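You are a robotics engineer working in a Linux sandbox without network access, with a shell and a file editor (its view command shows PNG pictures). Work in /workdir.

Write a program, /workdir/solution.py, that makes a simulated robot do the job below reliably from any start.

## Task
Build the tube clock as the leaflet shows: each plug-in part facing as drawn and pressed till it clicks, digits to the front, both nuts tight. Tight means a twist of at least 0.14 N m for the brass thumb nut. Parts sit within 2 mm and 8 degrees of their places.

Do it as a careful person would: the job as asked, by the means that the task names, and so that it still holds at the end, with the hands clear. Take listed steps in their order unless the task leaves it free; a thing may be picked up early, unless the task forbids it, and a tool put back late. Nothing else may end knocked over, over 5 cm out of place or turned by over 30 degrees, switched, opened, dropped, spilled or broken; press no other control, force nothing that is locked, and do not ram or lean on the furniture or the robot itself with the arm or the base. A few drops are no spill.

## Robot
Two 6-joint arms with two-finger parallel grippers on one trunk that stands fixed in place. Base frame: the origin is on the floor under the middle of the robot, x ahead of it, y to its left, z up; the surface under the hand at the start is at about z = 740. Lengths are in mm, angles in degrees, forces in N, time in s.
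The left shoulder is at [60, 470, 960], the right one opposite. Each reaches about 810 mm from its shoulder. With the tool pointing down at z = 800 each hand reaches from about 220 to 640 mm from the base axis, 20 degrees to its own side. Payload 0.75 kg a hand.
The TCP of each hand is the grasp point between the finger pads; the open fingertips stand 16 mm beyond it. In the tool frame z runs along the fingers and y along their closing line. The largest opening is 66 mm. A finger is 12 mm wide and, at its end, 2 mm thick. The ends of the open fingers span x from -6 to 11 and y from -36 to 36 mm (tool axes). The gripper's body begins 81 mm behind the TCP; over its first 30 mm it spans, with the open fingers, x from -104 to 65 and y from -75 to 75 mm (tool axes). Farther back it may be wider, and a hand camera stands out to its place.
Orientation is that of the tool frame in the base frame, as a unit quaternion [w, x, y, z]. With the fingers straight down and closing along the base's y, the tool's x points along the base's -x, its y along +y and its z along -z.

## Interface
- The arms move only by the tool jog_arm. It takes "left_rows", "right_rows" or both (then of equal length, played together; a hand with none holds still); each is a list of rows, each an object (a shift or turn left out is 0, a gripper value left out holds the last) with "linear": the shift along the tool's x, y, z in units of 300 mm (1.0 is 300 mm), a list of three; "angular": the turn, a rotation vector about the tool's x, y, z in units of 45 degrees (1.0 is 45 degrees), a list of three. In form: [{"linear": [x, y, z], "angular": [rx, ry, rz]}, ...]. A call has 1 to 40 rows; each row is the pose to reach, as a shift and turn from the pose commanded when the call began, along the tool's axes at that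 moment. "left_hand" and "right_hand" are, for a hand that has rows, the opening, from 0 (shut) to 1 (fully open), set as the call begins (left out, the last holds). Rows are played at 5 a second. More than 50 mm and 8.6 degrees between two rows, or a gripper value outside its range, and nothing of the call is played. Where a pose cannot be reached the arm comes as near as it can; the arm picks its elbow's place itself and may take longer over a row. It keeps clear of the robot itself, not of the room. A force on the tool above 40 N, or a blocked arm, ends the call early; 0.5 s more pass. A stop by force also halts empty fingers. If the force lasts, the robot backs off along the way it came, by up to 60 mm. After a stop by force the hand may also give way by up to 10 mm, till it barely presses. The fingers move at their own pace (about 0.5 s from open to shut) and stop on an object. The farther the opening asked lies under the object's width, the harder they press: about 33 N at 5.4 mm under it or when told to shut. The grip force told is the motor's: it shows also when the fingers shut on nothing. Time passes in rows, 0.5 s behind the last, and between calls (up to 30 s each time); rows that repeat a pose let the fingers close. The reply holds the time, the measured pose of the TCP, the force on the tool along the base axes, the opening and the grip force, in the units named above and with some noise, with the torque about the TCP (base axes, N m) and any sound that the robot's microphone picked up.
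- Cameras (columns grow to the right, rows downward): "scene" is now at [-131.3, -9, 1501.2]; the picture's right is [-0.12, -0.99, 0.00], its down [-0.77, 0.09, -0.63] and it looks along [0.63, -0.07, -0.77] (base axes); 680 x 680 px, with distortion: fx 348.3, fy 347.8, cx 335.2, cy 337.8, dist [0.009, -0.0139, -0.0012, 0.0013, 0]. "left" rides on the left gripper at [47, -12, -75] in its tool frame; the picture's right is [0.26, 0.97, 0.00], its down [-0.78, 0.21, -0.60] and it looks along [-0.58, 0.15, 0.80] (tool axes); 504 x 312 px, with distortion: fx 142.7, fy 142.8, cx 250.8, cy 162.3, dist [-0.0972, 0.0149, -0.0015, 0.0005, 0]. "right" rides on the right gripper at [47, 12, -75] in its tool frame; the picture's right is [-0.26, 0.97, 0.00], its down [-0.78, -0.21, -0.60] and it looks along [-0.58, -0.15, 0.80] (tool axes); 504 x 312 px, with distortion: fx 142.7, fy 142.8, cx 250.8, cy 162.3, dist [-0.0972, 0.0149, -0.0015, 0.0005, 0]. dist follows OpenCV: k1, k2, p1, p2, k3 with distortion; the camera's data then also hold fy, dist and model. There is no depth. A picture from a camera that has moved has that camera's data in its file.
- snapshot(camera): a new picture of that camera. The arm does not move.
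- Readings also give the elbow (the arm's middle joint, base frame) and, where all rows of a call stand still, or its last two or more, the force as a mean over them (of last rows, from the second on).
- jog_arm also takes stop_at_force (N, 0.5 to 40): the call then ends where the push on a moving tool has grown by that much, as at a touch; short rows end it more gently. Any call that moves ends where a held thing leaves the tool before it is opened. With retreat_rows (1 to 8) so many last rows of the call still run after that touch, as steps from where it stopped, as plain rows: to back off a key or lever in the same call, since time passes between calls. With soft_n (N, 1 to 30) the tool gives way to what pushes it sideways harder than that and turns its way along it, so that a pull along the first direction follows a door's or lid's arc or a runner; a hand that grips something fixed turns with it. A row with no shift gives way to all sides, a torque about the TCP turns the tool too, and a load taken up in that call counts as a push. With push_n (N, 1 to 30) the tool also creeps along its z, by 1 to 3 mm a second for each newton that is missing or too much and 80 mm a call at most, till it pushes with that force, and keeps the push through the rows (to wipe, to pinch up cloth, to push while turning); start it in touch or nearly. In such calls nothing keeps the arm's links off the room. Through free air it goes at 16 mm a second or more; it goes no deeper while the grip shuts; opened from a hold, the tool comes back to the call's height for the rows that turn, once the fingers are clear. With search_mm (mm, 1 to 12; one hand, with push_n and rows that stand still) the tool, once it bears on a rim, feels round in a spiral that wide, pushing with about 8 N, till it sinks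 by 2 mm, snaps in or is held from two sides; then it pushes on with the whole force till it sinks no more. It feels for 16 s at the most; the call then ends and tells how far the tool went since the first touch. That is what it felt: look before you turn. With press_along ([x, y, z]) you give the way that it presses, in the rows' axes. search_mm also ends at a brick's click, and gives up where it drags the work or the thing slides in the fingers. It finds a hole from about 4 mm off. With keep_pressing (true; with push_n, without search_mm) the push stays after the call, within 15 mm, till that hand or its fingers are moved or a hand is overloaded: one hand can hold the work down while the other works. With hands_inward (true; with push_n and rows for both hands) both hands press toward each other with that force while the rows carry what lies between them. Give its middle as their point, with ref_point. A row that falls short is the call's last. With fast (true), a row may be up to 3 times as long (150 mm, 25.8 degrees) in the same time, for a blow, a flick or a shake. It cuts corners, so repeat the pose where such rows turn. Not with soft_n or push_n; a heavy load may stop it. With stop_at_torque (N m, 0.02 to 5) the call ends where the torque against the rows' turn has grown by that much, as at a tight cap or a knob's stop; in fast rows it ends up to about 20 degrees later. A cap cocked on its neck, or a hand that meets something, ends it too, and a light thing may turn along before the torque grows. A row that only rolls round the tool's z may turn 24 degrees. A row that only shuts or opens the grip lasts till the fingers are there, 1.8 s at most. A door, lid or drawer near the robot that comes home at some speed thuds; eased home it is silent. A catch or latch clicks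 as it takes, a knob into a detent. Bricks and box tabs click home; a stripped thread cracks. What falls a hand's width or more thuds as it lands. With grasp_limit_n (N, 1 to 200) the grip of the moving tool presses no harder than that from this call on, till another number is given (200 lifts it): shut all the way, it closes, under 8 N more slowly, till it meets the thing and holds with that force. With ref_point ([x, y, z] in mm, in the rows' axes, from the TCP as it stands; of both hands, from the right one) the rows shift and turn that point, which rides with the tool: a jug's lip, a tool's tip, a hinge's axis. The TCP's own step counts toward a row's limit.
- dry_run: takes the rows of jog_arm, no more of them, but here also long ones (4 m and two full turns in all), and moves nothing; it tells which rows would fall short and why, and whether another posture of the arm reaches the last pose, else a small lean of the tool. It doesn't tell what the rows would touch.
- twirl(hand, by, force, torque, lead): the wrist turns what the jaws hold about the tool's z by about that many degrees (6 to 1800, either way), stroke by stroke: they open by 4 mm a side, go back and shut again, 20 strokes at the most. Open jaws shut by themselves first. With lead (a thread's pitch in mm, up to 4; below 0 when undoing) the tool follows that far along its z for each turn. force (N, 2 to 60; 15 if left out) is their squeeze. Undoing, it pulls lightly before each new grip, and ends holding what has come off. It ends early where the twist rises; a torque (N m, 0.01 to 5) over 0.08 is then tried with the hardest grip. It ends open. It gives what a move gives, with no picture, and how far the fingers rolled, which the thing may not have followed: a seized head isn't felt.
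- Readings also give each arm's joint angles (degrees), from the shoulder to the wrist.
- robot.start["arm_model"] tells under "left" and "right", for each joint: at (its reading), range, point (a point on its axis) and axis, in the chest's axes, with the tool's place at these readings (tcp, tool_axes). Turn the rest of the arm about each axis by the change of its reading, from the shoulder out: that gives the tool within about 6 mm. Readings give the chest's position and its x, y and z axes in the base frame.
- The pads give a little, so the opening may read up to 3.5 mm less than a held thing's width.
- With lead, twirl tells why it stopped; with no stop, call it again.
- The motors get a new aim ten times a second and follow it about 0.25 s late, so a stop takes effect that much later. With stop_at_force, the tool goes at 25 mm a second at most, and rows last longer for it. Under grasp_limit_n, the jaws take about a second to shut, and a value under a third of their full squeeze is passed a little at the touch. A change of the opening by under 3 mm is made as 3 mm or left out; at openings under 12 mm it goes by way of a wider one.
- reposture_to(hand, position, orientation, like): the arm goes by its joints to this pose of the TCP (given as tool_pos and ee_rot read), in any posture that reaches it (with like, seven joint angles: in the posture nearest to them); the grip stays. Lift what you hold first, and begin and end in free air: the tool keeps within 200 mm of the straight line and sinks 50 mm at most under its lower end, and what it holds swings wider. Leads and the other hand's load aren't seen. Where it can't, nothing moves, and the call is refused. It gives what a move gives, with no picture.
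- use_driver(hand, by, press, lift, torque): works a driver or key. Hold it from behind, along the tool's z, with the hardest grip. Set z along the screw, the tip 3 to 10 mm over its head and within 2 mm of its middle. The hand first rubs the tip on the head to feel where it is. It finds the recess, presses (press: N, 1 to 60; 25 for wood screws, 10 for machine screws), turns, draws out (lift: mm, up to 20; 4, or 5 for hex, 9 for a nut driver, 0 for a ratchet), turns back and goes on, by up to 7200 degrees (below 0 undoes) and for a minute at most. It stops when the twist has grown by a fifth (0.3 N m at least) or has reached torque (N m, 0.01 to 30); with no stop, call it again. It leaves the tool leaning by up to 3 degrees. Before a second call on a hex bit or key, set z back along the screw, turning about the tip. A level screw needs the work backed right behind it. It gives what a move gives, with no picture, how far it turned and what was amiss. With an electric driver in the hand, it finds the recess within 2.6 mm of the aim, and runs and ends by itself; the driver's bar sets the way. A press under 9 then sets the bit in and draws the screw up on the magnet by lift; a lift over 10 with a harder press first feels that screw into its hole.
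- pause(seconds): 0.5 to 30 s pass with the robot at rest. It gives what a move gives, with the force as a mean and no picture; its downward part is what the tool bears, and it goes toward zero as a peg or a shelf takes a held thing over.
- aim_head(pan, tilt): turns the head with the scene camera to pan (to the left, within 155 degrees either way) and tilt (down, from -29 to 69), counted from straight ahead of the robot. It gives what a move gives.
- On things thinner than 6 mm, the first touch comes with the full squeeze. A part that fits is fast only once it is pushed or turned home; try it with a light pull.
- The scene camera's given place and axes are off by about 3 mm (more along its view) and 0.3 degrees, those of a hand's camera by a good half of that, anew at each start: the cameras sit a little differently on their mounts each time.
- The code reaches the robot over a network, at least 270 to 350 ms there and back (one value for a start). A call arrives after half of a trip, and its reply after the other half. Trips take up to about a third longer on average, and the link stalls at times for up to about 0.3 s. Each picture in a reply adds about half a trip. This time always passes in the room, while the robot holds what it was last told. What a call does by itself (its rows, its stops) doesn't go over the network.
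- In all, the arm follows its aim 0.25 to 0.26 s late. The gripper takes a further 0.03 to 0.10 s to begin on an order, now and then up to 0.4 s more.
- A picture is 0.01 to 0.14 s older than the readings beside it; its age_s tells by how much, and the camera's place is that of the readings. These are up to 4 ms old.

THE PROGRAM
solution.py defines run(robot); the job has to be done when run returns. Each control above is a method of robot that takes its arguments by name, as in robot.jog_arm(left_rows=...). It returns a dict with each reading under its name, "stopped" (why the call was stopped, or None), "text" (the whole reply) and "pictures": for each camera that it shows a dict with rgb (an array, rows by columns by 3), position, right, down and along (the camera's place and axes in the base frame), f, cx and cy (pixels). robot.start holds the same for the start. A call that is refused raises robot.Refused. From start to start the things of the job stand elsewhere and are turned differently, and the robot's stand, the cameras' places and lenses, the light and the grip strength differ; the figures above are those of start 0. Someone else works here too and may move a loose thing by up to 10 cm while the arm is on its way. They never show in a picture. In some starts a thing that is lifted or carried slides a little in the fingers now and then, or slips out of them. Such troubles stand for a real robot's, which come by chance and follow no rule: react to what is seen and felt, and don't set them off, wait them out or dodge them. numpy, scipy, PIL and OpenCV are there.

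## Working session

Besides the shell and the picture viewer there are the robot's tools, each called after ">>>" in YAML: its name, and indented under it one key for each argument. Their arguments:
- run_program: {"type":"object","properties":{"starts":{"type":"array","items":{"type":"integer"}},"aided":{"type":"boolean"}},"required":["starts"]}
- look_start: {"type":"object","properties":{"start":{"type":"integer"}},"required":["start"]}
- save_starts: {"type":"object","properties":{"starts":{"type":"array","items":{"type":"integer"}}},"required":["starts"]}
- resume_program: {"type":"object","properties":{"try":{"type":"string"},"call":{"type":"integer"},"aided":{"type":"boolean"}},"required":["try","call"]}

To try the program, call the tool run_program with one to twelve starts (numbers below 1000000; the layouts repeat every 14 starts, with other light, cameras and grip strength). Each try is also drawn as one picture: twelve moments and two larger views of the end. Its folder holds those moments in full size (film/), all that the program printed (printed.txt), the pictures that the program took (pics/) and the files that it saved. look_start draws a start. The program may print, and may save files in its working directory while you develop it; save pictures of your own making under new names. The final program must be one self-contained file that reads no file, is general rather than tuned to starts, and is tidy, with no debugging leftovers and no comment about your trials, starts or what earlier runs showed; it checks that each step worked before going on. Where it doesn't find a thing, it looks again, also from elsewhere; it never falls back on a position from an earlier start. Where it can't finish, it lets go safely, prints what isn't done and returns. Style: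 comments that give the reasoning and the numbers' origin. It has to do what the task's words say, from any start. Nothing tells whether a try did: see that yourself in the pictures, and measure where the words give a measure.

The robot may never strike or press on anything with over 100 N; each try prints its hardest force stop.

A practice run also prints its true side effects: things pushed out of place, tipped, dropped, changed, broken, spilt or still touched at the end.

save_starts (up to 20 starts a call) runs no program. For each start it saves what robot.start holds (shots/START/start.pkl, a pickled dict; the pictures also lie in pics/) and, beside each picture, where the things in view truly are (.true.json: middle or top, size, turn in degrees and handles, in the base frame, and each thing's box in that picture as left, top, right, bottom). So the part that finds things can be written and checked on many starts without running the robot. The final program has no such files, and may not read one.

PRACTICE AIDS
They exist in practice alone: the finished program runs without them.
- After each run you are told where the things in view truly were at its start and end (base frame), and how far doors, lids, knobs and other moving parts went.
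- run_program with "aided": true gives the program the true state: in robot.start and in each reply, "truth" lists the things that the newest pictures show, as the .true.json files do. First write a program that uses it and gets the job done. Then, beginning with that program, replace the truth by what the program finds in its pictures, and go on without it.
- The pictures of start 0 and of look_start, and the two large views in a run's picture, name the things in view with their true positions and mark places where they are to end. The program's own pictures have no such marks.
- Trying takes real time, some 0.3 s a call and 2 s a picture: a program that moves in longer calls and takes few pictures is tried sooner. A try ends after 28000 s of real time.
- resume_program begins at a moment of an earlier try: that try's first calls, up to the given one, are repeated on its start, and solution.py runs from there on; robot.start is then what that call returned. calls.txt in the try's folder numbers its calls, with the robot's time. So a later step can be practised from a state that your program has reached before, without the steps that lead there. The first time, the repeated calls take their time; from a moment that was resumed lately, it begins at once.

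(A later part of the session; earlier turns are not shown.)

View /workdir/v/a.png

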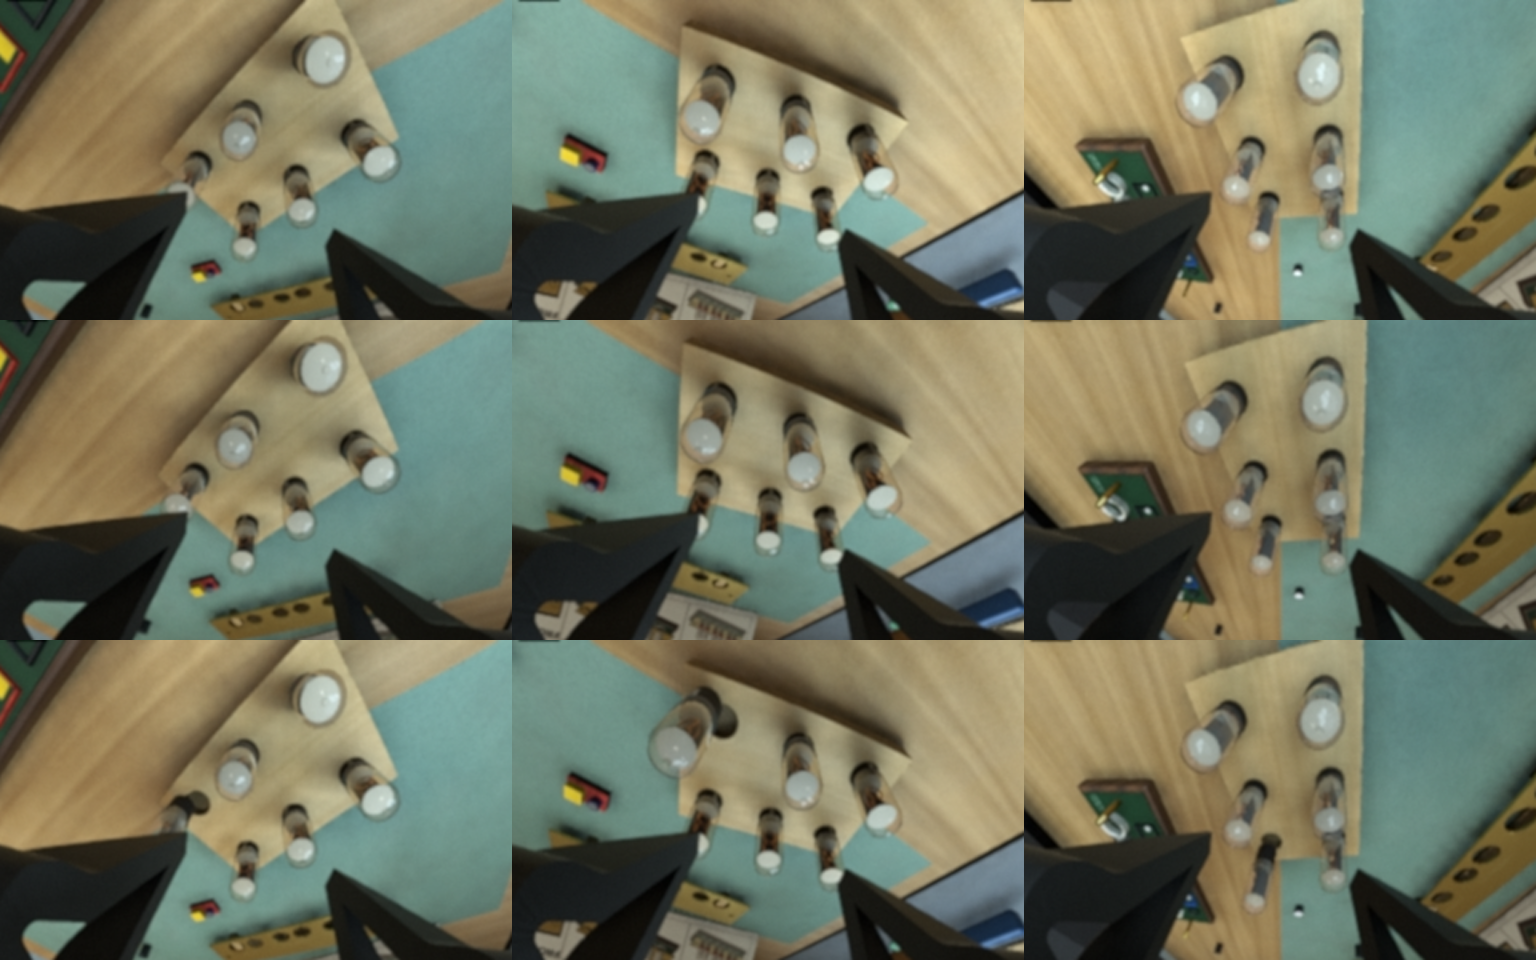

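```bash
cd /workdir; ls; ls src dev; wc -l src/*.py; cat dev/build.sh
```

```text
dev
pics
runs
shots
solution.py
src
src_old_039
src_old_047
src_old_050
src_old_055
src_old_057
start0
v
dev:
b1.py
b2.py
b3.py
b4.py
ba.pkl
ba1.py
ba2.py
ba3.pkl
ba3.py
ba4.py
baseP.pkl
baseP0.pkl
baseP1.pkl
basefit.pkl
basefit.py
basefit2.py
basefit3.py
basefit4.py
build.sh
close.pkl
common.py
d1.py
d2.py
d3.py
d4.py
d5.py
d6.py
d7.py
d8.py
d9.py
det.py
e1.py
e10.py
e11.py
e12.py
e13.py
e14.py
e15.py
e16.py
e17.py
e2.py
e3.py
e4.py
e5.py
e6.py
e7.py
e8.py
e9.py
ed.py
fing.pkl
fingers.py
fingers2.py
fingers3.py
g.py
gam.py
gam2.py
gr.py
gr2.py
h.py
id.pkl
id0.py
id1.pkl
id1.py
id2.py
j1.py
j2.py
j3.py
j4.py
k1.py
kin1.pkl
kin1.py
kin2.py
kin3.py
l1.py
l2.py
lay.py
lib0.py
mv.py
mv2.py
mv3.py
mv4.py
neg.pkl
o1.txt
o2.txt
ov.py
p1.py
p9.py
parts.py
pl.py
pl.sh
pl2.py
pln.py
prof.py
q1.py
q2.py
q3.py
q4.py
q5.py
r1.py
r2.py
r3.py
r4.py
r5.py
s1.py
shape.py
show.py
stat.sh
sv.py
t1.py
t2.py
t3.py
tube.pkl
tube.py
tube2.py
tube3.py
u1.py
u2.py
u3.pkl
u3.py
u4.py
u5.py
u6.py
u7.py
u8.py
v1.py
v2.py
v3.py
v4.py
v5.py
v6.py
v7.py
view.py
w1.py
w2.py
w3.py
w4.py
w5.py
w6.py
x.py
x_047.py
x_drop.py

src:
10_geom.py
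20_vision.py
30_things.py
40_look.py
50_arm.py
55_room.py
60_calib.py
70_bench.py
75_plan.py
80_looking.py
82_handling.py
85_steps.py
90_run.py
    87 src/10_geom.py
   369 src/20_vision.py
   134 src/30_things.py
   235 src/40_look.py
   276 src/50_arm.py
    80 src/55_room.py
    52 src/60_calib.py
   235 src/70_bench.py
   147 src/75_plan.py
   366 src/80_looking.py
   272 src/82_handling.py
   320 src/85_steps.py
    25 src/90_run.py
  2598 total
#!/bin/bash
cd /workdir; cat src/[0-9]*.py "$@" > solution.py
```

```bash
cd /workdir; cat src/10_geom.py src/20_vision.py src/30_things.py
```

```text
import cv2
import numpy as np
from scipy.ndimage import map_coordinates
from scipy.optimize import least_squares
from scipy.spatial.transform import Rotation


class Trouble(Exception):
    """A step went wrong in a way that another try may mend."""


# ----------------------------------------------------------------------------
# Poses.  A pose is a 4 x 4 matrix; lengths are in mm, angles in degrees.
# ----------------------------------------------------------------------------

X, Y, Z = np.eye(3)


def turn(vector):
    """The 3 x 3 matrix of a rotation vector."""
    return cv2.Rodrigues(np.radians(np.asarray(vector, float)))[0]


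def turn_of(matrix):
    """The rotation vector of a rotation matrix or a pose."""
    return Rotation.from_matrix(matrix[:3, :3]).as_rotvec(degrees=True)


def pose(place=(0, 0, 0), axes=None):
    out = np.eye(4)
    out[:3, 3] = place
    if axes is not None:
        out[:3, :3] = axes[:3, :3]
    return out


def level(x, y, z, yaw=0.0):
    """The pose of a thing that stands upright."""
    return pose((x, y, z), turn(Z * yaw))


def inv(frame):
    return pose(-frame[:3, :3].T @ frame[:3, 3], frame[:3, :3].T)


def carry(frame, points):
    """Points given in a frame, as seen from outside of it."""
    return np.asarray(points, float) @ frame[:3, :3].T + frame[:3, 3]


def shifted(frame, by):
    return pose(frame[:3, 3] + by, frame)


def nudged(frame, step):
    """A frame shifted by step[:3] and turned about its origin by step[3:]."""
    return pose(frame[:3, 3] + step[:3], turn(step[3:]) @ frame[:3, :3])


def gap(frame, other):
    """The step that takes other to frame."""
    return np.r_[frame[:3, 3] - other[:3, 3], turn_of(frame[:3, :3] @ other[:3, :3].T)]


def yaw_of(frame):
    return np.degrees(np.arctan2(frame[1, 0] - frame[0, 1], frame[0, 0] + frame[1, 1]))


def tilt_of(frame):
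    return np.degrees(np.arccos(np.clip(frame[2, 2], -1, 1)))


def upright(frame, height):
    return level(frame[0, 3], frame[1, 3], height, yaw_of(frame))


def apart(frame, other):
    return norm(frame[:2, 3] - other[:2, 3])


def wrap(angle, period=360.0):
    return (angle + period / 2) % period - period / 2


def norm(vector):
    return float(np.linalg.norm(vector))


# ----------------------------------------------------------------------------
# Seeing.  A thing is measured by drawing its model as the camera would see it
# and moving the model until drawing and picture agree.
# ----------------------------------------------------------------------------

# Four rays a pixel, on a turned grid so that edges fall in quarter-pixel steps.
SUB_PIXELS = np.array([(-1, -3), (3, -1), (1, 3), (-3, 1)]) / 8.0
FAR = np.float32(1e6)
SHEEN = 6


def blur(image, sigma):
    if sigma <= 0:
        return image
    return cv2.GaussianBlur(image, (0, 0), sigma, borderType=cv2.BORDER_REPLICATE).reshape(image.shape)


def grow(mask, pixels):
    disc = cv2.getStructuringElement(cv2.MORPH_ELLIPSE, (2 * pixels + 1, 2 * pixels + 1))
    return cv2.dilate(mask.astype(np.uint8), disc) > 0


class Lens:
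    """A camera's pixels and their rays, with OpenCV's distortion model."""

    def __init__(self, picture):
        self.height, self.width = picture["rgb"].shape[:2]
        self.focus = np.array([picture["f"], picture.get("fy", picture["f"])])
        self.middle = np.array([picture["cx"], picture["cy"]])
        self.dist = np.array(picture.get("dist", np.zeros(5)), float)
        grid = np.stack(np.meshgrid(np.arange(self.width), np.arange(self.height)), -1)
        rays = self.rays(grid)[..., :2]
        by_row, by_column = np.gradient(rays, axis=(0, 1))
        slope = np.stack([by_column, by_row], -1)
        self.flat = rays.astype(np.float32)
        self.sub = np.stack([rays + slope @ offset for offset in SUB_PIXELS]).astype(np.float32)
        self.stretch = np.linalg.inv(slope).astype(np.float32)
        self.blur = 0.8
        self.widest = 1.3 * np.linalg.norm(rays, axis=-1).max()

    def bend(self, flat):
        k1, k2, p1, p2, k3 = self.dist
        x, y = flat[..., 0], flat[..., 1]
        r2 = x * x + y * y
        scale = 1 + r2 * (k1 + r2 * (k2 + r2 * k3))
        return np.stack([x * scale + 2 * p1 * x * y + p2 * (r2 + 2 * x * x),
                         y * scale + 2 * p2 * x * y + p1 * (r2 + 2 * y * y)], -1)

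    def rays(self, pixels):
        wanted = (np.asarray(pixels, float) - self.middle) / self.focus
        flat = wanted.copy()
        for _ in range(25):
            flat -= 0.8 * (self.bend(flat) - wanted)
        return np.concatenate([flat, np.ones_like(flat[..., :1])], -1)

    def pixels(self, points):
        """Where points in the camera's frame fall; those behind it land outside the picture."""
        flat = points[..., :2] / np.maximum(points[..., 2:], 1e-3)
        flat = flat / np.maximum(np.linalg.norm(flat, axis=-1, keepdims=True) / self.widest, 1)
        return self.bend(flat) * self.focus + self.middle

    def window(self, points, margin):
        """The part of the picture that holds these points, as left, top, right, bottom."""
        at = self.pixels(points)
        size = (self.width, self.height)
        return (*np.clip(np.floor(at.min(0) - margin), 0, size).astype(int),
                *np.clip(np.ceil(at.max(0) + margin + 1), 0, size).astype(int))


class Solid:
    """A prism along the z of its frame.  Its outline and its holes are (x, y, radius) or (x, y, half length, half width).

    top, side and inner name its paints; faces with the same name share one colour.
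    """

    def __init__(self, outline, low, high, top, side=None, holes=(), inner=None, frame=np.eye(4)):
        self.outline, self.low, self.high, self.holes, self.frame = outline, low, high, holes, frame
        self.top, self.side = top, side or top
        self.inner = inner or self.side
        x, y, a, b = *outline[:3], outline[-1]
        if len(outline) == 3:
            rim = [(1.083 * np.cos(t), 1.083 * np.sin(t)) for t in np.arange(8) * np.pi / 4]
        else:
            rim = [(i, j) for i in (-1, -0.5, 0, 0.5, 1) for j in (-1, 1)]
        self.corners = carry(frame, [(x + a * i, y + b * j, z) for i, j in rim for z in (low, high)])

    def placed(self, frame):
        return Solid(self.outline, self.low, self.high, self.top, self.side, self.holes, self.inner, frame @ self.frame)

    def moved(self, *by):
        return self.placed(pose(by))


def crossing(shape, eye, dx, dy):
    """Where rays enter and leave an upright outline, and whether they do so through its ends."""
    ex, ey = np.float32(eye[0] - shape[0]), np.float32(eye[1] - shape[1])
    if len(shape) == 3:
        square = dx * dx + dy * dy
        middle = -(ex * dx + ey * dy) / square
        rest = np.float32(shape[2] ** 2) * square - (ex * dy - ey * dx) ** 2
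        half = np.sqrt(np.maximum(rest, 0)) / square
        return np.where(rest > 0, middle - half, FAR), middle + half, False, False
    mid_x, mid_y = -ex / dx, -ey / dy
    half_x, half_y = np.float32(shape[2]) / np.abs(dx), np.float32(shape[3]) / np.abs(dy)
    in_x, in_y, out_x, out_y = mid_x - half_x, mid_y - half_y, mid_x + half_x, mid_y + half_y
    return np.maximum(in_x, in_y), np.minimum(out_x, out_y), in_x > in_y, out_x < out_y


def draw(solids, seen, lens, window):
    """Casts rays at solids whose pose in the camera's frame is seen.

    Gives each ray's face number (0: none) and depth, and the faces as (paint, kind).
    """
    left, top, right, bottom = window
    flat = lens.sub[:, top:bottom, left:right]
    depth = np.full(flat.shape[:3], FAR, np.float32)
    label = np.zeros(flat.shape[:3], np.int32)
    faces = {None: 0}

    def face(paint, kind):
        return faces.setdefault((paint, kind), len(faces))

    def wall(paint, kinds, ends):
        if ends is False:
            return face(paint, "top" if "top" in kinds else kinds[1])
        return np.where(ends, face(paint, kinds[0]), face(paint, kinds[1]))

    for solid in solids:
        a, b, c, d = lens.window(carry(seen, solid.corners), 2)
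        part = np.s_[:, max(b - top, 0):max(d - top, 0), max(a - left, 0):max(c - left, 0)]
        if not flat[part].size:
            continue
        back = inv(seen @ solid.frame)
        eye = back[:3, 3]
        dx, dy, dz = (flat[part][..., 0] * x + flat[part][..., 1] * y + z for x, y, z in back[:3, :3].astype(np.float32))
        for ray in (dx, dy, dz):
            ray[np.abs(ray) < 1e-6] = 1e-6
        kinds = ["top" if abs(up) > 0.5 else kind for up, kind in zip(solid.frame[2], ("end", "side", "lid"))]
        upper, lower = np.float32(solid.high - eye[2]) / dz, np.float32(solid.low - eye[2]) / dz
        lid, floor = np.minimum(upper, lower), np.maximum(upper, lower)
        enter, leave, ends, _ = crossing(solid.outline, eye, dx, dy)
        hit = np.maximum(lid, enter)
        what = np.where(lid >= enter, face(solid.top, kinds[2]), wall(solid.side, kinds[:2], ends))
        for hole in solid.holes:
            enter, beyond, _, ends = crossing(hole, eye, dx, dy)
            inside = (enter < hit) & (hit < beyond)
            hit = np.where(inside, beyond, hit)
            what = np.where(inside, wall(solid.inner, ("inner end", "inner"), ends), what)
        nearer = (hit > 0) & (hit <= np.minimum(floor, leave)) & (hit < depth[part])
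        np.copyto(depth[part], hit, where=nearer)
        np.copyto(label[part], what, where=nearer)
    return label, depth, list(faces)[1:]


def corners_of(solids):
    return np.concatenate([solid.corners for solid in solids])


def nominal(faces):
    """The faces' colours under even light; walls get a good half of what tops get."""
    return np.array([np.multiply(PAINTS[paint], 1.0 if kind == "top" else 0.55) for paint, kind in faces],
                    np.float32).reshape(-1, 3)


class Shot:
    """A picture, the pose of its camera and the pixels that show something else than the work."""

    def __init__(self, rgb, lens, camera, hidden=None):
        self.image = np.asarray(rgb, np.float32)
        self.lens, self.camera = lens, camera
        self.hidden = np.zeros(self.image.shape[:2], bool) if hidden is None else hidden
        self.kept = {}

    def pixels(self, points):
        return self.lens.pixels(carry(inv(self.camera), points))

    def on_level(self, pixels, height):
        """The points at that height that show in these pixels."""
        rays = self.lens.rays(pixels) @ self.camera[:3, :3].T
        return self.camera[:3, 3] + rays * (height - self.camera[2, 3]) / rays[..., 2:]

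    def cover(self, solids, frame, margin=2):
        """The pixels that solids at this pose would fill."""
        seen = inv(self.camera) @ frame
        left, top, right, bottom = window = self.lens.window(carry(seen, corners_of(solids)), 2)
        mask = np.zeros_like(self.hidden)
        mask[top:bottom, left:right] = draw(solids, seen, self.lens, window)[0].any(0)
        return grow(mask, margin)

    def without(self, mask):
        return Shot(self.image, self.lens, self.camera, self.hidden | mask)

    def usual_colour(self, window):
        left, top, right, bottom = window
        return np.median(self.image[top:bottom:2, left:right:2].reshape(-1, 3), 0)

    def detail(self, soft):
        """The picture without its slow changes, and the square of that."""
        if soft not in self.kept:
            free = (~self.hidden).astype(np.float32)
            image = Match.spread(self.image, free, soft + 0.1)
            image = (image - Match.spread(image, free, 4 + soft)) * free[..., None]
            self.kept[soft] = image, (image ** 2).sum(-1)
        return self.kept[soft]

    def contrast(self, size, soft):
        """The free pixels, the table with things of that size wiped off it, what was wiped off, and their products."""
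        width = 2 * int(1.6 * 2 ** np.ceil(np.log2(max(size, 8)))) + 1
        if (width, soft) not in self.kept:
            free = (~self.hidden).astype(np.float32)
            filled = np.where(self.hidden[..., None], Match.spread(self.image, free, width / 6, True), self.image)
            ground = cv2.medianBlur(np.clip(filled, 0, 255).astype(np.uint8), width) * free[..., None]
            rest = Match.spread(self.image, free, soft) * free[..., None] - ground
            self.kept[width, soft] = free, ground, rest, [(a * b).sum(-1) for a, b in (
                (rest, rest), (rest, ground), (ground, ground))]
        return self.kept[width, soft]


class Match:
    """A model at one pose, laid over a picture that is softened by soft pixels."""

    def __init__(self, shot, solids, frame, soft=0.0, window=None, stiff=3.0):
        self.frame, self.shot = frame, shot
        self.seen = inv(shot.camera) @ frame
        self.window = window or shot.lens.window(carry(self.seen, corners_of(solids)), 5 + 2.5 * soft)
        left, top, right, bottom = self.window
        self.part = np.s_[top:bottom, left:right]
        self.score = self.shown = self.area = 0.0
        if min(right - left, bottom - top) < 6:
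            return
        label, self.depth, self.faces = draw(solids, self.seen, shot.lens, self.window)
        size, count = label.shape[1:], len(self.faces) + 1
        slots = np.arange(size[0] * size[1]).reshape(size) * count
        shares = np.bincount((slots + label).ravel(), minlength=slots.size * count).astype(np.float32)
        self.sigma = float(np.hypot(shot.lens.blur, soft))
        self.shares = shares = blur(shares.reshape(*size, count) / len(SUB_PIXELS), self.sigma)
        free = (~shot.hidden[self.part]).astype(np.float32)
        self.body = 1 - shares[..., 0]
        self.area = float((self.body * free).sum())
        if self.area < 8:
            return
        self.shown = self.area / float(self.body.sum())
        self.image = self.spread(shot.image[self.part], free, soft)
        # What lies behind the thing is taken to go on from around it.
        around = free * (self.body < 0.04)
        self.ground = self.spread(self.image, around, 1.5 + soft, always=True)
        self.weight = free * (blur(self.body, 1.0 + 0.5 * soft) > 0.02)
        self.paint(stiff)

    @staticmethod
    def spread(image, known, sigma, always=False):
        """A blur that draws on the known pixels alone; with always it fills the whole window."""
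        if sigma <= 0:
            return image
        stack = np.dstack([image * known[..., None], known])
        sums = blur(stack, sigma)
        if always:
            sums += 0.01 * blur(stack, 2.5 * sigma) + 1e-4 * stack.mean((0, 1))
        return sums[..., :3] / np.maximum(sums[..., 3:], 1e-9)

    def paint(self, stiff):
        """Light differs from face to face, so each gets the colour that fits best; stiff pixels' worth
        of its nominal colour keeps the small ones sensible."""
        used = self.weight > 0
        shares = self.shares[used][:, 1:]
        rest = (self.image - self.shares[..., :1] * self.ground)[used]
        expected = nominal(self.faces)
        plain = shares @ expected
        self.gain = (plain * rest).sum() / max((plain * plain).sum(), 1e-6)
        self.colours = np.linalg.solve(shares.T @ shares + stiff * np.eye(len(expected)),
                                       shares.T @ rest + stiff * self.gain * expected).astype(np.float32)
        self.own = self.shares[..., 1:] @ self.colours
        # Sheen and shadow change the colours slowly across a face.
        lit = (self.image - self.shares[..., :1] * self.ground) * self.own * self.weight[..., None]
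        sums = blur(np.dstack([lit, self.own ** 2 * self.weight[..., None]]), SHEEN * self.sigma)
        self.own *= (sums[..., :3] + 20) / (sums[..., 3:] + 20)
        self.drawn = self.own + self.shares[..., :1] * self.ground
        self.error = self.edges(self.image - self.drawn)
        # The score is the share of the picture's edges that the drawing explains.
        left_over = (self.error ** 2).sum(-1)[used].sum()
        self.score = 1 - float(left_over / max((self.edges(self.image) ** 2).sum(-1)[used].sum(), 1e-6))

    def edges(self, image):
        """Takes out slow changes, such as shadows and sheen."""
        known = self.weight[..., None]
        sigma = 2.5 * self.sigma
        return (image - blur(image * known, sigma) / np.maximum(blur(known, sigma), 1e-4)) * known

    def equations(self):
        """The normal equations for a step of the pose (mm and degrees, in the camera's outer frame)."""
        lens, camera = self.shot.lens, self.shot.camera
        reach = int(2 * self.sigma + 1.5)
        depth = self.depth.min(0)
        nearby = cv2.erode(depth, np.ones((2 * reach + 1, 2 * reach + 1), np.uint8))
        depth = np.where(depth < FAR, cv2.erode(depth, np.ones((3, 3), np.uint8)), nearby)
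        used = (self.weight > 0) & (depth < FAR)
        slopes = []
        for axis in (1, 0):
            slope = np.gradient(self.own, axis=axis) - self.ground * np.gradient(self.body, axis=axis)[..., None]
            slopes.append(self.edges(slope)[used])
        flat, depth = lens.flat[self.part][used], depth[used]
        across = np.zeros((len(flat), 2, 3), np.float32)
        across[:, 0, 0] = across[:, 1, 1] = 1
        across[:, :, 2] = -flat
        per_mm = (lens.stretch[self.part][used] @ across / depth[:, None, None]) @ camera[:3, :3].T
        arms = carry(camera, np.c_[flat, np.ones(len(flat))] * depth[:, None]) - self.frame[:3, 3]
        flow = np.concatenate([per_mm, np.radians(np.cross(arms[:, None], per_mm))], -1)
        rows = -np.stack(slopes, -1) @ flow
        error = self.error[used]
        # Errors well above the usual ones come from things that the model lacks, and count less.
        size = blur((self.error ** 2).sum(-1), 1.0)[used] / 3
        usual = max(float(np.median(size)), 2.0)
        weight = 1 / (usual + 0.25 * size) / (4 * np.pi * self.sigma ** 2)
        weighted = (rows * weight[:, None, None]).reshape(-1, 6)
        return weighted.T @ rows.reshape(-1, 6), weighted.T @ error.ravel()


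def score_of(match):
    return match.score


def first_of(entry):
    return entry[0]


def model_error(solids, frame, camera):
    """The covariance that a pose has at the least, as a model's edges are only right to some 0.3 mm.

    That much of its size goes into its distance and its turn in the picture, and more into its slant.
    """
    corners = carry(frame, corners_of(solids))
    middle = (corners.min(0) + corners.max(0)) / 2
    share = 0.3 / np.sqrt(((corners - middle) ** 2).sum(1).mean())
    sight = middle - camera[:3, 3]
    along = sight / norm(sight)
    across = np.linalg.svd(along[None])[2][1:]
    modes = [np.r_[sight, 0, 0, 0]] + [np.r_[np.cross(axis, frame[:3, 3] - middle), np.degrees(axis)]
                                       for axis in (along, *2 * across)]
    return share ** 2 * np.transpose(modes) @ np.array(modes)


def fit(shot, solids, frame, doubt, softs=(2.0, 0.7, 0.0), prior=None, rounds=4, judged=1.2):
    """Moves solids from frame to where the picture shows them.

    doubt tells by how many mm and degrees the prior pose may be off.  The answer is a Match with the
    pose's information matrix as sure.  It is scored in a picture so soft that lettering does not count.
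    """
    prior = frame if prior is None else prior
    pull = np.diag(1 / np.square(np.asarray(doubt, float)))
    sure, floor = pull, model_error(solids, frame, shot.camera)
    for soft in softs:
        for _ in range(rounds):
            # Far from the answer, free colours would soak up the misfit that has to move the model.
            match = Match(shot, solids, frame, soft, stiff=3 + 100 * soft ** 2)
            if not match.shown:
                break
            information, urge = match.equations()
            trust = np.linalg.inv(np.eye(6) + information @ floor)
            sure = pull + trust @ information
            step = np.linalg.solve(sure, trust @ urge - pull @ gap(frame, prior))
            before = shot.pixels(carry(frame, solids[0].corners))
            moved = np.median(np.linalg.norm(shot.pixels(carry(nudged(frame, step), solids[0].corners)) - before, axis=-1))
            frame = nudged(frame, step * min(1, (1.5 + 1.5 * soft) / max(moved, 1e-6)))
            if moved < 0.06 + 0.1 * soft:
                break
    match = Match(shot, solids, frame, judged)
    match.sure = sure
    return match

PAINTS = {
    "walnut": (105, 72, 55), "board": (58, 82, 62), "ring": (235, 230, 220), "ring wall": (150, 160, 150),
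    "black": (38, 38, 40), "red": (165, 55, 45), "blue": (50, 80, 165), "yellow": (235, 200, 50),
    "silver": (205, 205, 205), "brass": (185, 145, 50), "gold": (205, 165, 70), "pads": (85, 100, 62),
    "hole": (15, 15, 15), "beech": (215, 180, 130), "navy": (30, 35, 80), "white": (235, 235, 235),
    "lead": (220, 215, 205), "legs": (110, 110, 110), "print": (90, 90, 90), "grey": (60, 60, 62),
    "walnut rim": (105, 72, 55), "orange": (190, 105, 50), "mica": (200, 190, 175),
    "stripe": (230, 220, 200), "screen": (50, 48, 52), "disc": (130, 125, 115), "copper": (190, 105, 55),
    "glass": (150, 125, 95), "shade": (45, 38, 28), "bore": (120, 90, 55), "smoke": (125, 120, 125),
}

FINGER = [np.array(points, float) for points in (
    [(0, 0, 17), (9, 0.4, 18), (9.1, 2.5, 16), (16.4, 18, -20), (13, 3, -26), (22, 25, -44),
     (20, 5.5, -69), (-25, 35, -55), (-28, 8.5, -71)],
    [(20, 11.5, -33), (24, 8, -42), (22, 9, -56), (14, 33, -33), (26, 33, -44), (22.5, 28, -56),
     (-20, 10, -60), (-18, 34, -71)],
    [(-2, 30, -52), (17, 29, -52), (14, 12, -85), (14, 34, -87), (-30, 12, -85), (-30, 45, -85),
     (-27, 10, -55)])]
FINGER_EDGES = [(np.array([(-3.2, 0.84, 10), (-14.0, 3.78, -20)]), (-1, 0)),
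                (np.array([(9.94, 4.24, 12), (13.97, 12.92, -8)]), (0, -1))]


TABLE = 740.0
# How far a thing that stands on the table may be from its height and from upright (mm and degrees).
ON_TABLE = (0.5, 0.1, 0.1)
BOARD, SOCKET_RIM, RING_TOP, STUD_TOP = 16.7, 20.2, 24.0, 52.2
RING_Y, ROW_Y, STUD_X, STUD_Y = -14.0, 17.05, 98.0, 4.0
RINGS = (-74.0, -48.0, -13.0, 13.0, 48.0, 74.0)


def base_model():
    solids = [Solid((0, 0, 109.5, 34.55), 1.9, 13.8, "walnut rim", "walnut"),
              Solid((0, 0, 108.6, 33.65), 13.8, 14.4, "walnut", "walnut rim"), Solid((0, 0, 105, 30.8), 14.4, BOARD, "board")]
    for x in RINGS:
        at = (x, RING_Y)
        solids += [Solid((*at, 11.95), RING_TOP - 0.3, RING_TOP, "ring", holes=[(*at, 10.1)]),
                   Solid((*at, 11.95), BOARD, RING_TOP - 0.3, "ring", "ring wall", [(*at, 10.1)], "ring"),
                   Solid((*at, 10.2), BOARD, 22.5, "lead", "ring wall", [(*at, 8.5)]),
                   Solid((*at, 5.8), BOARD, BOARD + 0.1, "pads", holes=[(*at, 4.2)])]
    for x, inside, paint in ((-55, (18.65, 8.45), "black"), (-2, (15.7, 9.65), "red"),
                             (40, (10.7, 9.65), "blue"), (70, (6.75,), "black")):
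        solids.append(Solid((x, ROW_Y, *np.add(inside, 1.6)), BOARD, SOCKET_RIM, paint, holes=[(x, ROW_Y, *inside)]))
    solids += [Solid(mark, BOARD, BOARD + 0.1, paint) for mark, paint in (
        ((-69, ROW_Y, 2.8), "white"), ((-8.9, ROW_Y, 6.2, 6.2), "yellow"), ((37.6, ROW_Y, 6.2), "silver"))]
    for side in (1, -1):
        stud = (side * STUD_X, STUD_Y, 2.1)
        solids += [Solid(stud, BOARD, 43, "brass"), Solid(stud, 43, STUD_TOP, "gold")]
    return solids


BASE = base_model()
CHIP = [Solid((0, 0, 18, 6.7), 1.7, 7.9, "black"), Solid((0, 0, 18, 7.85), 0.2, 5.2, "legs", holes=[(0, 0, 30, 6.65)]),
        Solid((-14.8, 0, 2.55), 7.9, 8, "white"), Solid((3.15, 0, 11.9, 2.3), 7.9, 8, "print")]
RED = [Solid((0, 0, 15, 9), 0, 5, "black"), Solid((0, 0, 15, 9), 5, 6.9, "red"),
       Solid((-7.25, 0, 6.3, 6.45), 6.9, 14.6, "yellow"), Solid((8.1, 0, 4.4), 6.9, 15.7, "navy"),
       Solid((8.1, 0, 3.85), 15.7, 15.8, "silver")]
BLUE = [Solid((0, 0, 10, 9), 0, 5.2, "black"), Solid((0, 0, 10, 9), 5.2, 7, "blue"),
        Solid((-2.55, 0, 6.3), 7, 10.9, "silver"), Solid((7.4, 0, 1.85, 4.8), 7, 9.3, "grey")]
BUZZER = [Solid((0, 0, 6), 0, 11.9, "black"), Solid((0, 0, 5.5), 11.9, 12, "white")]
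SLEEVE = [Solid((0, 0, 7), 0, 19, "grey", "black", [(0, 0, 3.1)], "hole"), Solid((0, 0, 3.2), 0, 3, "hole")]
NUT = [Solid((0, 0, 10.4), 3.5, 12.3, "brass"), Solid((0, 0, 7), 0.1, 3.5, "brass"),
       Solid((0, 0, 2.6), 12.3, 12.4, "hole"), Solid((0, 0, 3.3), 0, 0.1, "hole")]
PLATE = [Solid((0, 0, 108, 29), 0, 2.8, "gold", holes=[(x, RING_Y, 10.5) for x in RINGS]
               + [(side * STUD_X, STUD_Y, 2.55) for side in (1, -1)])]
RESTING_PLATE = PLATE + [Solid((0, 0, 104, 26), -1, -0.1, "shade")] + [
    Solid((side * 74, RING_Y, 6, 12), -1, 0, "beech") for side in (1, -1)]

TUBE = [Solid((0, 0, 8.9), 11, 19.1, "glass", "black"), Solid((0, -8.9, 1.35, 0.2), 11, 18.7, "stripe"),
        Solid((0, 0, 7.7), 23.5, 24.1, "disc"), Solid((0, 2.4, 6.35, 0.4), 25.7, 53.4, "screen"),
        Solid((0, 33.8, 5.05), 1.5, 2.3, "copper", holes=[(0, 33.8, 4.55)], frame=pose(axes=turn(X * 90))),
        Solid((0, 44.5, 4.0), 1.5, 2.3, "copper", holes=[(0, 44.5, 3.5)], frame=pose(axes=turn(X * 90))),
        Solid((0, 0, 7.6), 54.2, 54.8, "mica")]
LOOSE_TUBE = [Solid((0, 0, 8.9), 0, 11, "black")] + TUBE
# A tube on its side may have any side up, so its model is the same all round.
LYING_TUBE = [Solid((0, 0, 8.9), 0, 19.1, "black"), Solid((0, 0, 7.5), 19.1, 25, "smoke"), Solid((0, 0, 5.5), 25, 55, "legs")]
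GLASS = Solid((0, 0, 9.5), 20, 66, "glass")
TABLE_GREY = 145.0
HOLES = [(x, y) for y in (-26, 26) for x in (-46, 0, 46)]
RACK_FLOOR, RACK_TOP = 5.0, 16.0
RACK = [Solid((0, 0, 68, 46), RACK_FLOOR, RACK_TOP, "beech", holes=[(x, y, 9.5) for x, y in HOLES], inner="bore"),
        Solid((0, 0, 68, 46), 0, RACK_FLOOR, "bore", "beech")]
TUBE_SKETCH = [TUBE[0], Solid((0, 0, 5), 24, 54, "screen"), TUBE[-1]]
FULL_RACK = RACK + [solid.moved(x, y, RACK_FLOOR) for x, y in HOLES for solid in TUBE_SKETCH]


class Kind:
    """A kind of thing.  size is (half length, half width, height) or (radius, height); it is sought at
    turns step apart, looks the same after period, and lies rest above the table."""

    def __init__(self, name, solids, size, step=360, period=360, rest=0.0, sketch=None, part=None):
        self.name, self.solids, self.size, self.rest = name, solids, size, rest
        self.part, self.fallen = part or name, part is not None
        self.turns, self.sketch = np.arange(0, period, step), sketch or solids
        self.large, self.round = size[0] > 30, step == 360
        # The points of its foot that must meet their places, and the model of what shows of it in a hand or rack.
        self.feet = np.array([(side * STUD_X, STUD_Y, 0) for side in (1, -1)] if self.large else [(0, 0, 0)])
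        self.visible = TUBE if name == "tube" else solids
        # The merit that a close view of it has at the least; glass and a shiny rim fit their models less well.
        self.merit = {"fallen tube": 0.47, "fallen nut": 0.35}.get(name, 0.55)

    def toppled(self, roll, spin=0, step=20):
        """The part rolled over about x, as a kind of its own.  On its side, its top points along -y."""
        axes = turn(X * roll) @ turn(Z * spin)
        length, width, height = np.abs(axes) @ (self.size[0], self.size[-2], self.size[-1] / 2)
        solids = [solid.placed(pose(Z * height, axes) @ pose(-Z * self.size[-1] / 2)) for solid in self.solids]
        if roll == 180:
            return Kind("upturned " + self.name, solids, self.size, 360 / len(self.turns), part=self.name)
        return Kind("fallen " + self.name, solids, (length, width, 2 * height), step, part=self.name)


KINDS = {kind.name: kind for kind in (
    Kind("base", BASE, (110, 35, 17), 6, sketch=BASE[:3] + BASE[3:27:4] + BASE[31:34]),
    Kind("rack", FULL_RACK, (68, 46, 17), 10, 180), Kind("plate", PLATE, (108, 29, 3), 6, rest=12.0, sketch=RESTING_PLATE),
    Kind("chip", CHIP, (18, 8, 8), 18), Kind("red module", RED, (15, 9, 16), 20),
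    Kind("blue module", BLUE, (10, 9, 11), 30), Kind("buzzer", BUZZER, (6, 12)), Kind("sleeve", SLEEVE, (7, 19)),
    Kind("nut", NUT, (10.5, 13)), Kind("tube", LOOSE_TUBE, (9.5, 67), 15))}
# The ways in which each small part can come to rest.  A sleeve is the same at both ends.
LIES = {name: [KINDS[name]] + [KINDS[name].toppled(*lie) for lie in lies] for name, lies in (
    ("chip", [(180,), (90, 0), (90, 180)]), ("red module", [(180,), (90, 0), (90, 180), (90, 90), (90, 270)]),
    ("blue module", [(180,), (90, 0), (90, 180), (90, 90), (90, 270)]), ("buzzer", [(180,), (90,)]),
    ("sleeve", [(90,)]), ("nut", [(180,), (90,)]))}
LIES["tube"] = [KINDS["tube"], Kind("tube", LYING_TUBE, KINDS["tube"].size).toppled(90, 0, 12)]

# Heights above the table of a seated part's foot, of the sockets' rims and of the studs' tops, as felt.
SEATED, RIM, STUD = 18.0, 21.0, 49.0
PLATE_SEAT, PLATE_TOP, NUT_SEAT, NUT_LOOSE = 36.5, 39.5, 39.6, 44.3
# The leaflet's steps in their order: what goes on, and its places on the base.
STEPS = [("chip", [(-55, ROW_Y, SEATED)]), ("red module", [(-2, ROW_Y, SEATED)]),
         ("blue module", [(40, ROW_Y, SEATED)]), ("buzzer", [(70, ROW_Y, SEATED)]),
         ("sleeve", [(side * STUD_X, STUD_Y, SEATED) for side in (-1, 1)]), ("plate", [(0, -0.4, PLATE_SEAT)]),
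         ("nut", [(side * STUD_X, STUD_Y, NUT_SEAT) for side in (-1, 1)]),
         ("tube", [(x, RING_Y, SEATED) for x in RINGS])]
PLUGS = [name for name, _ in STEPS[:4]]
```

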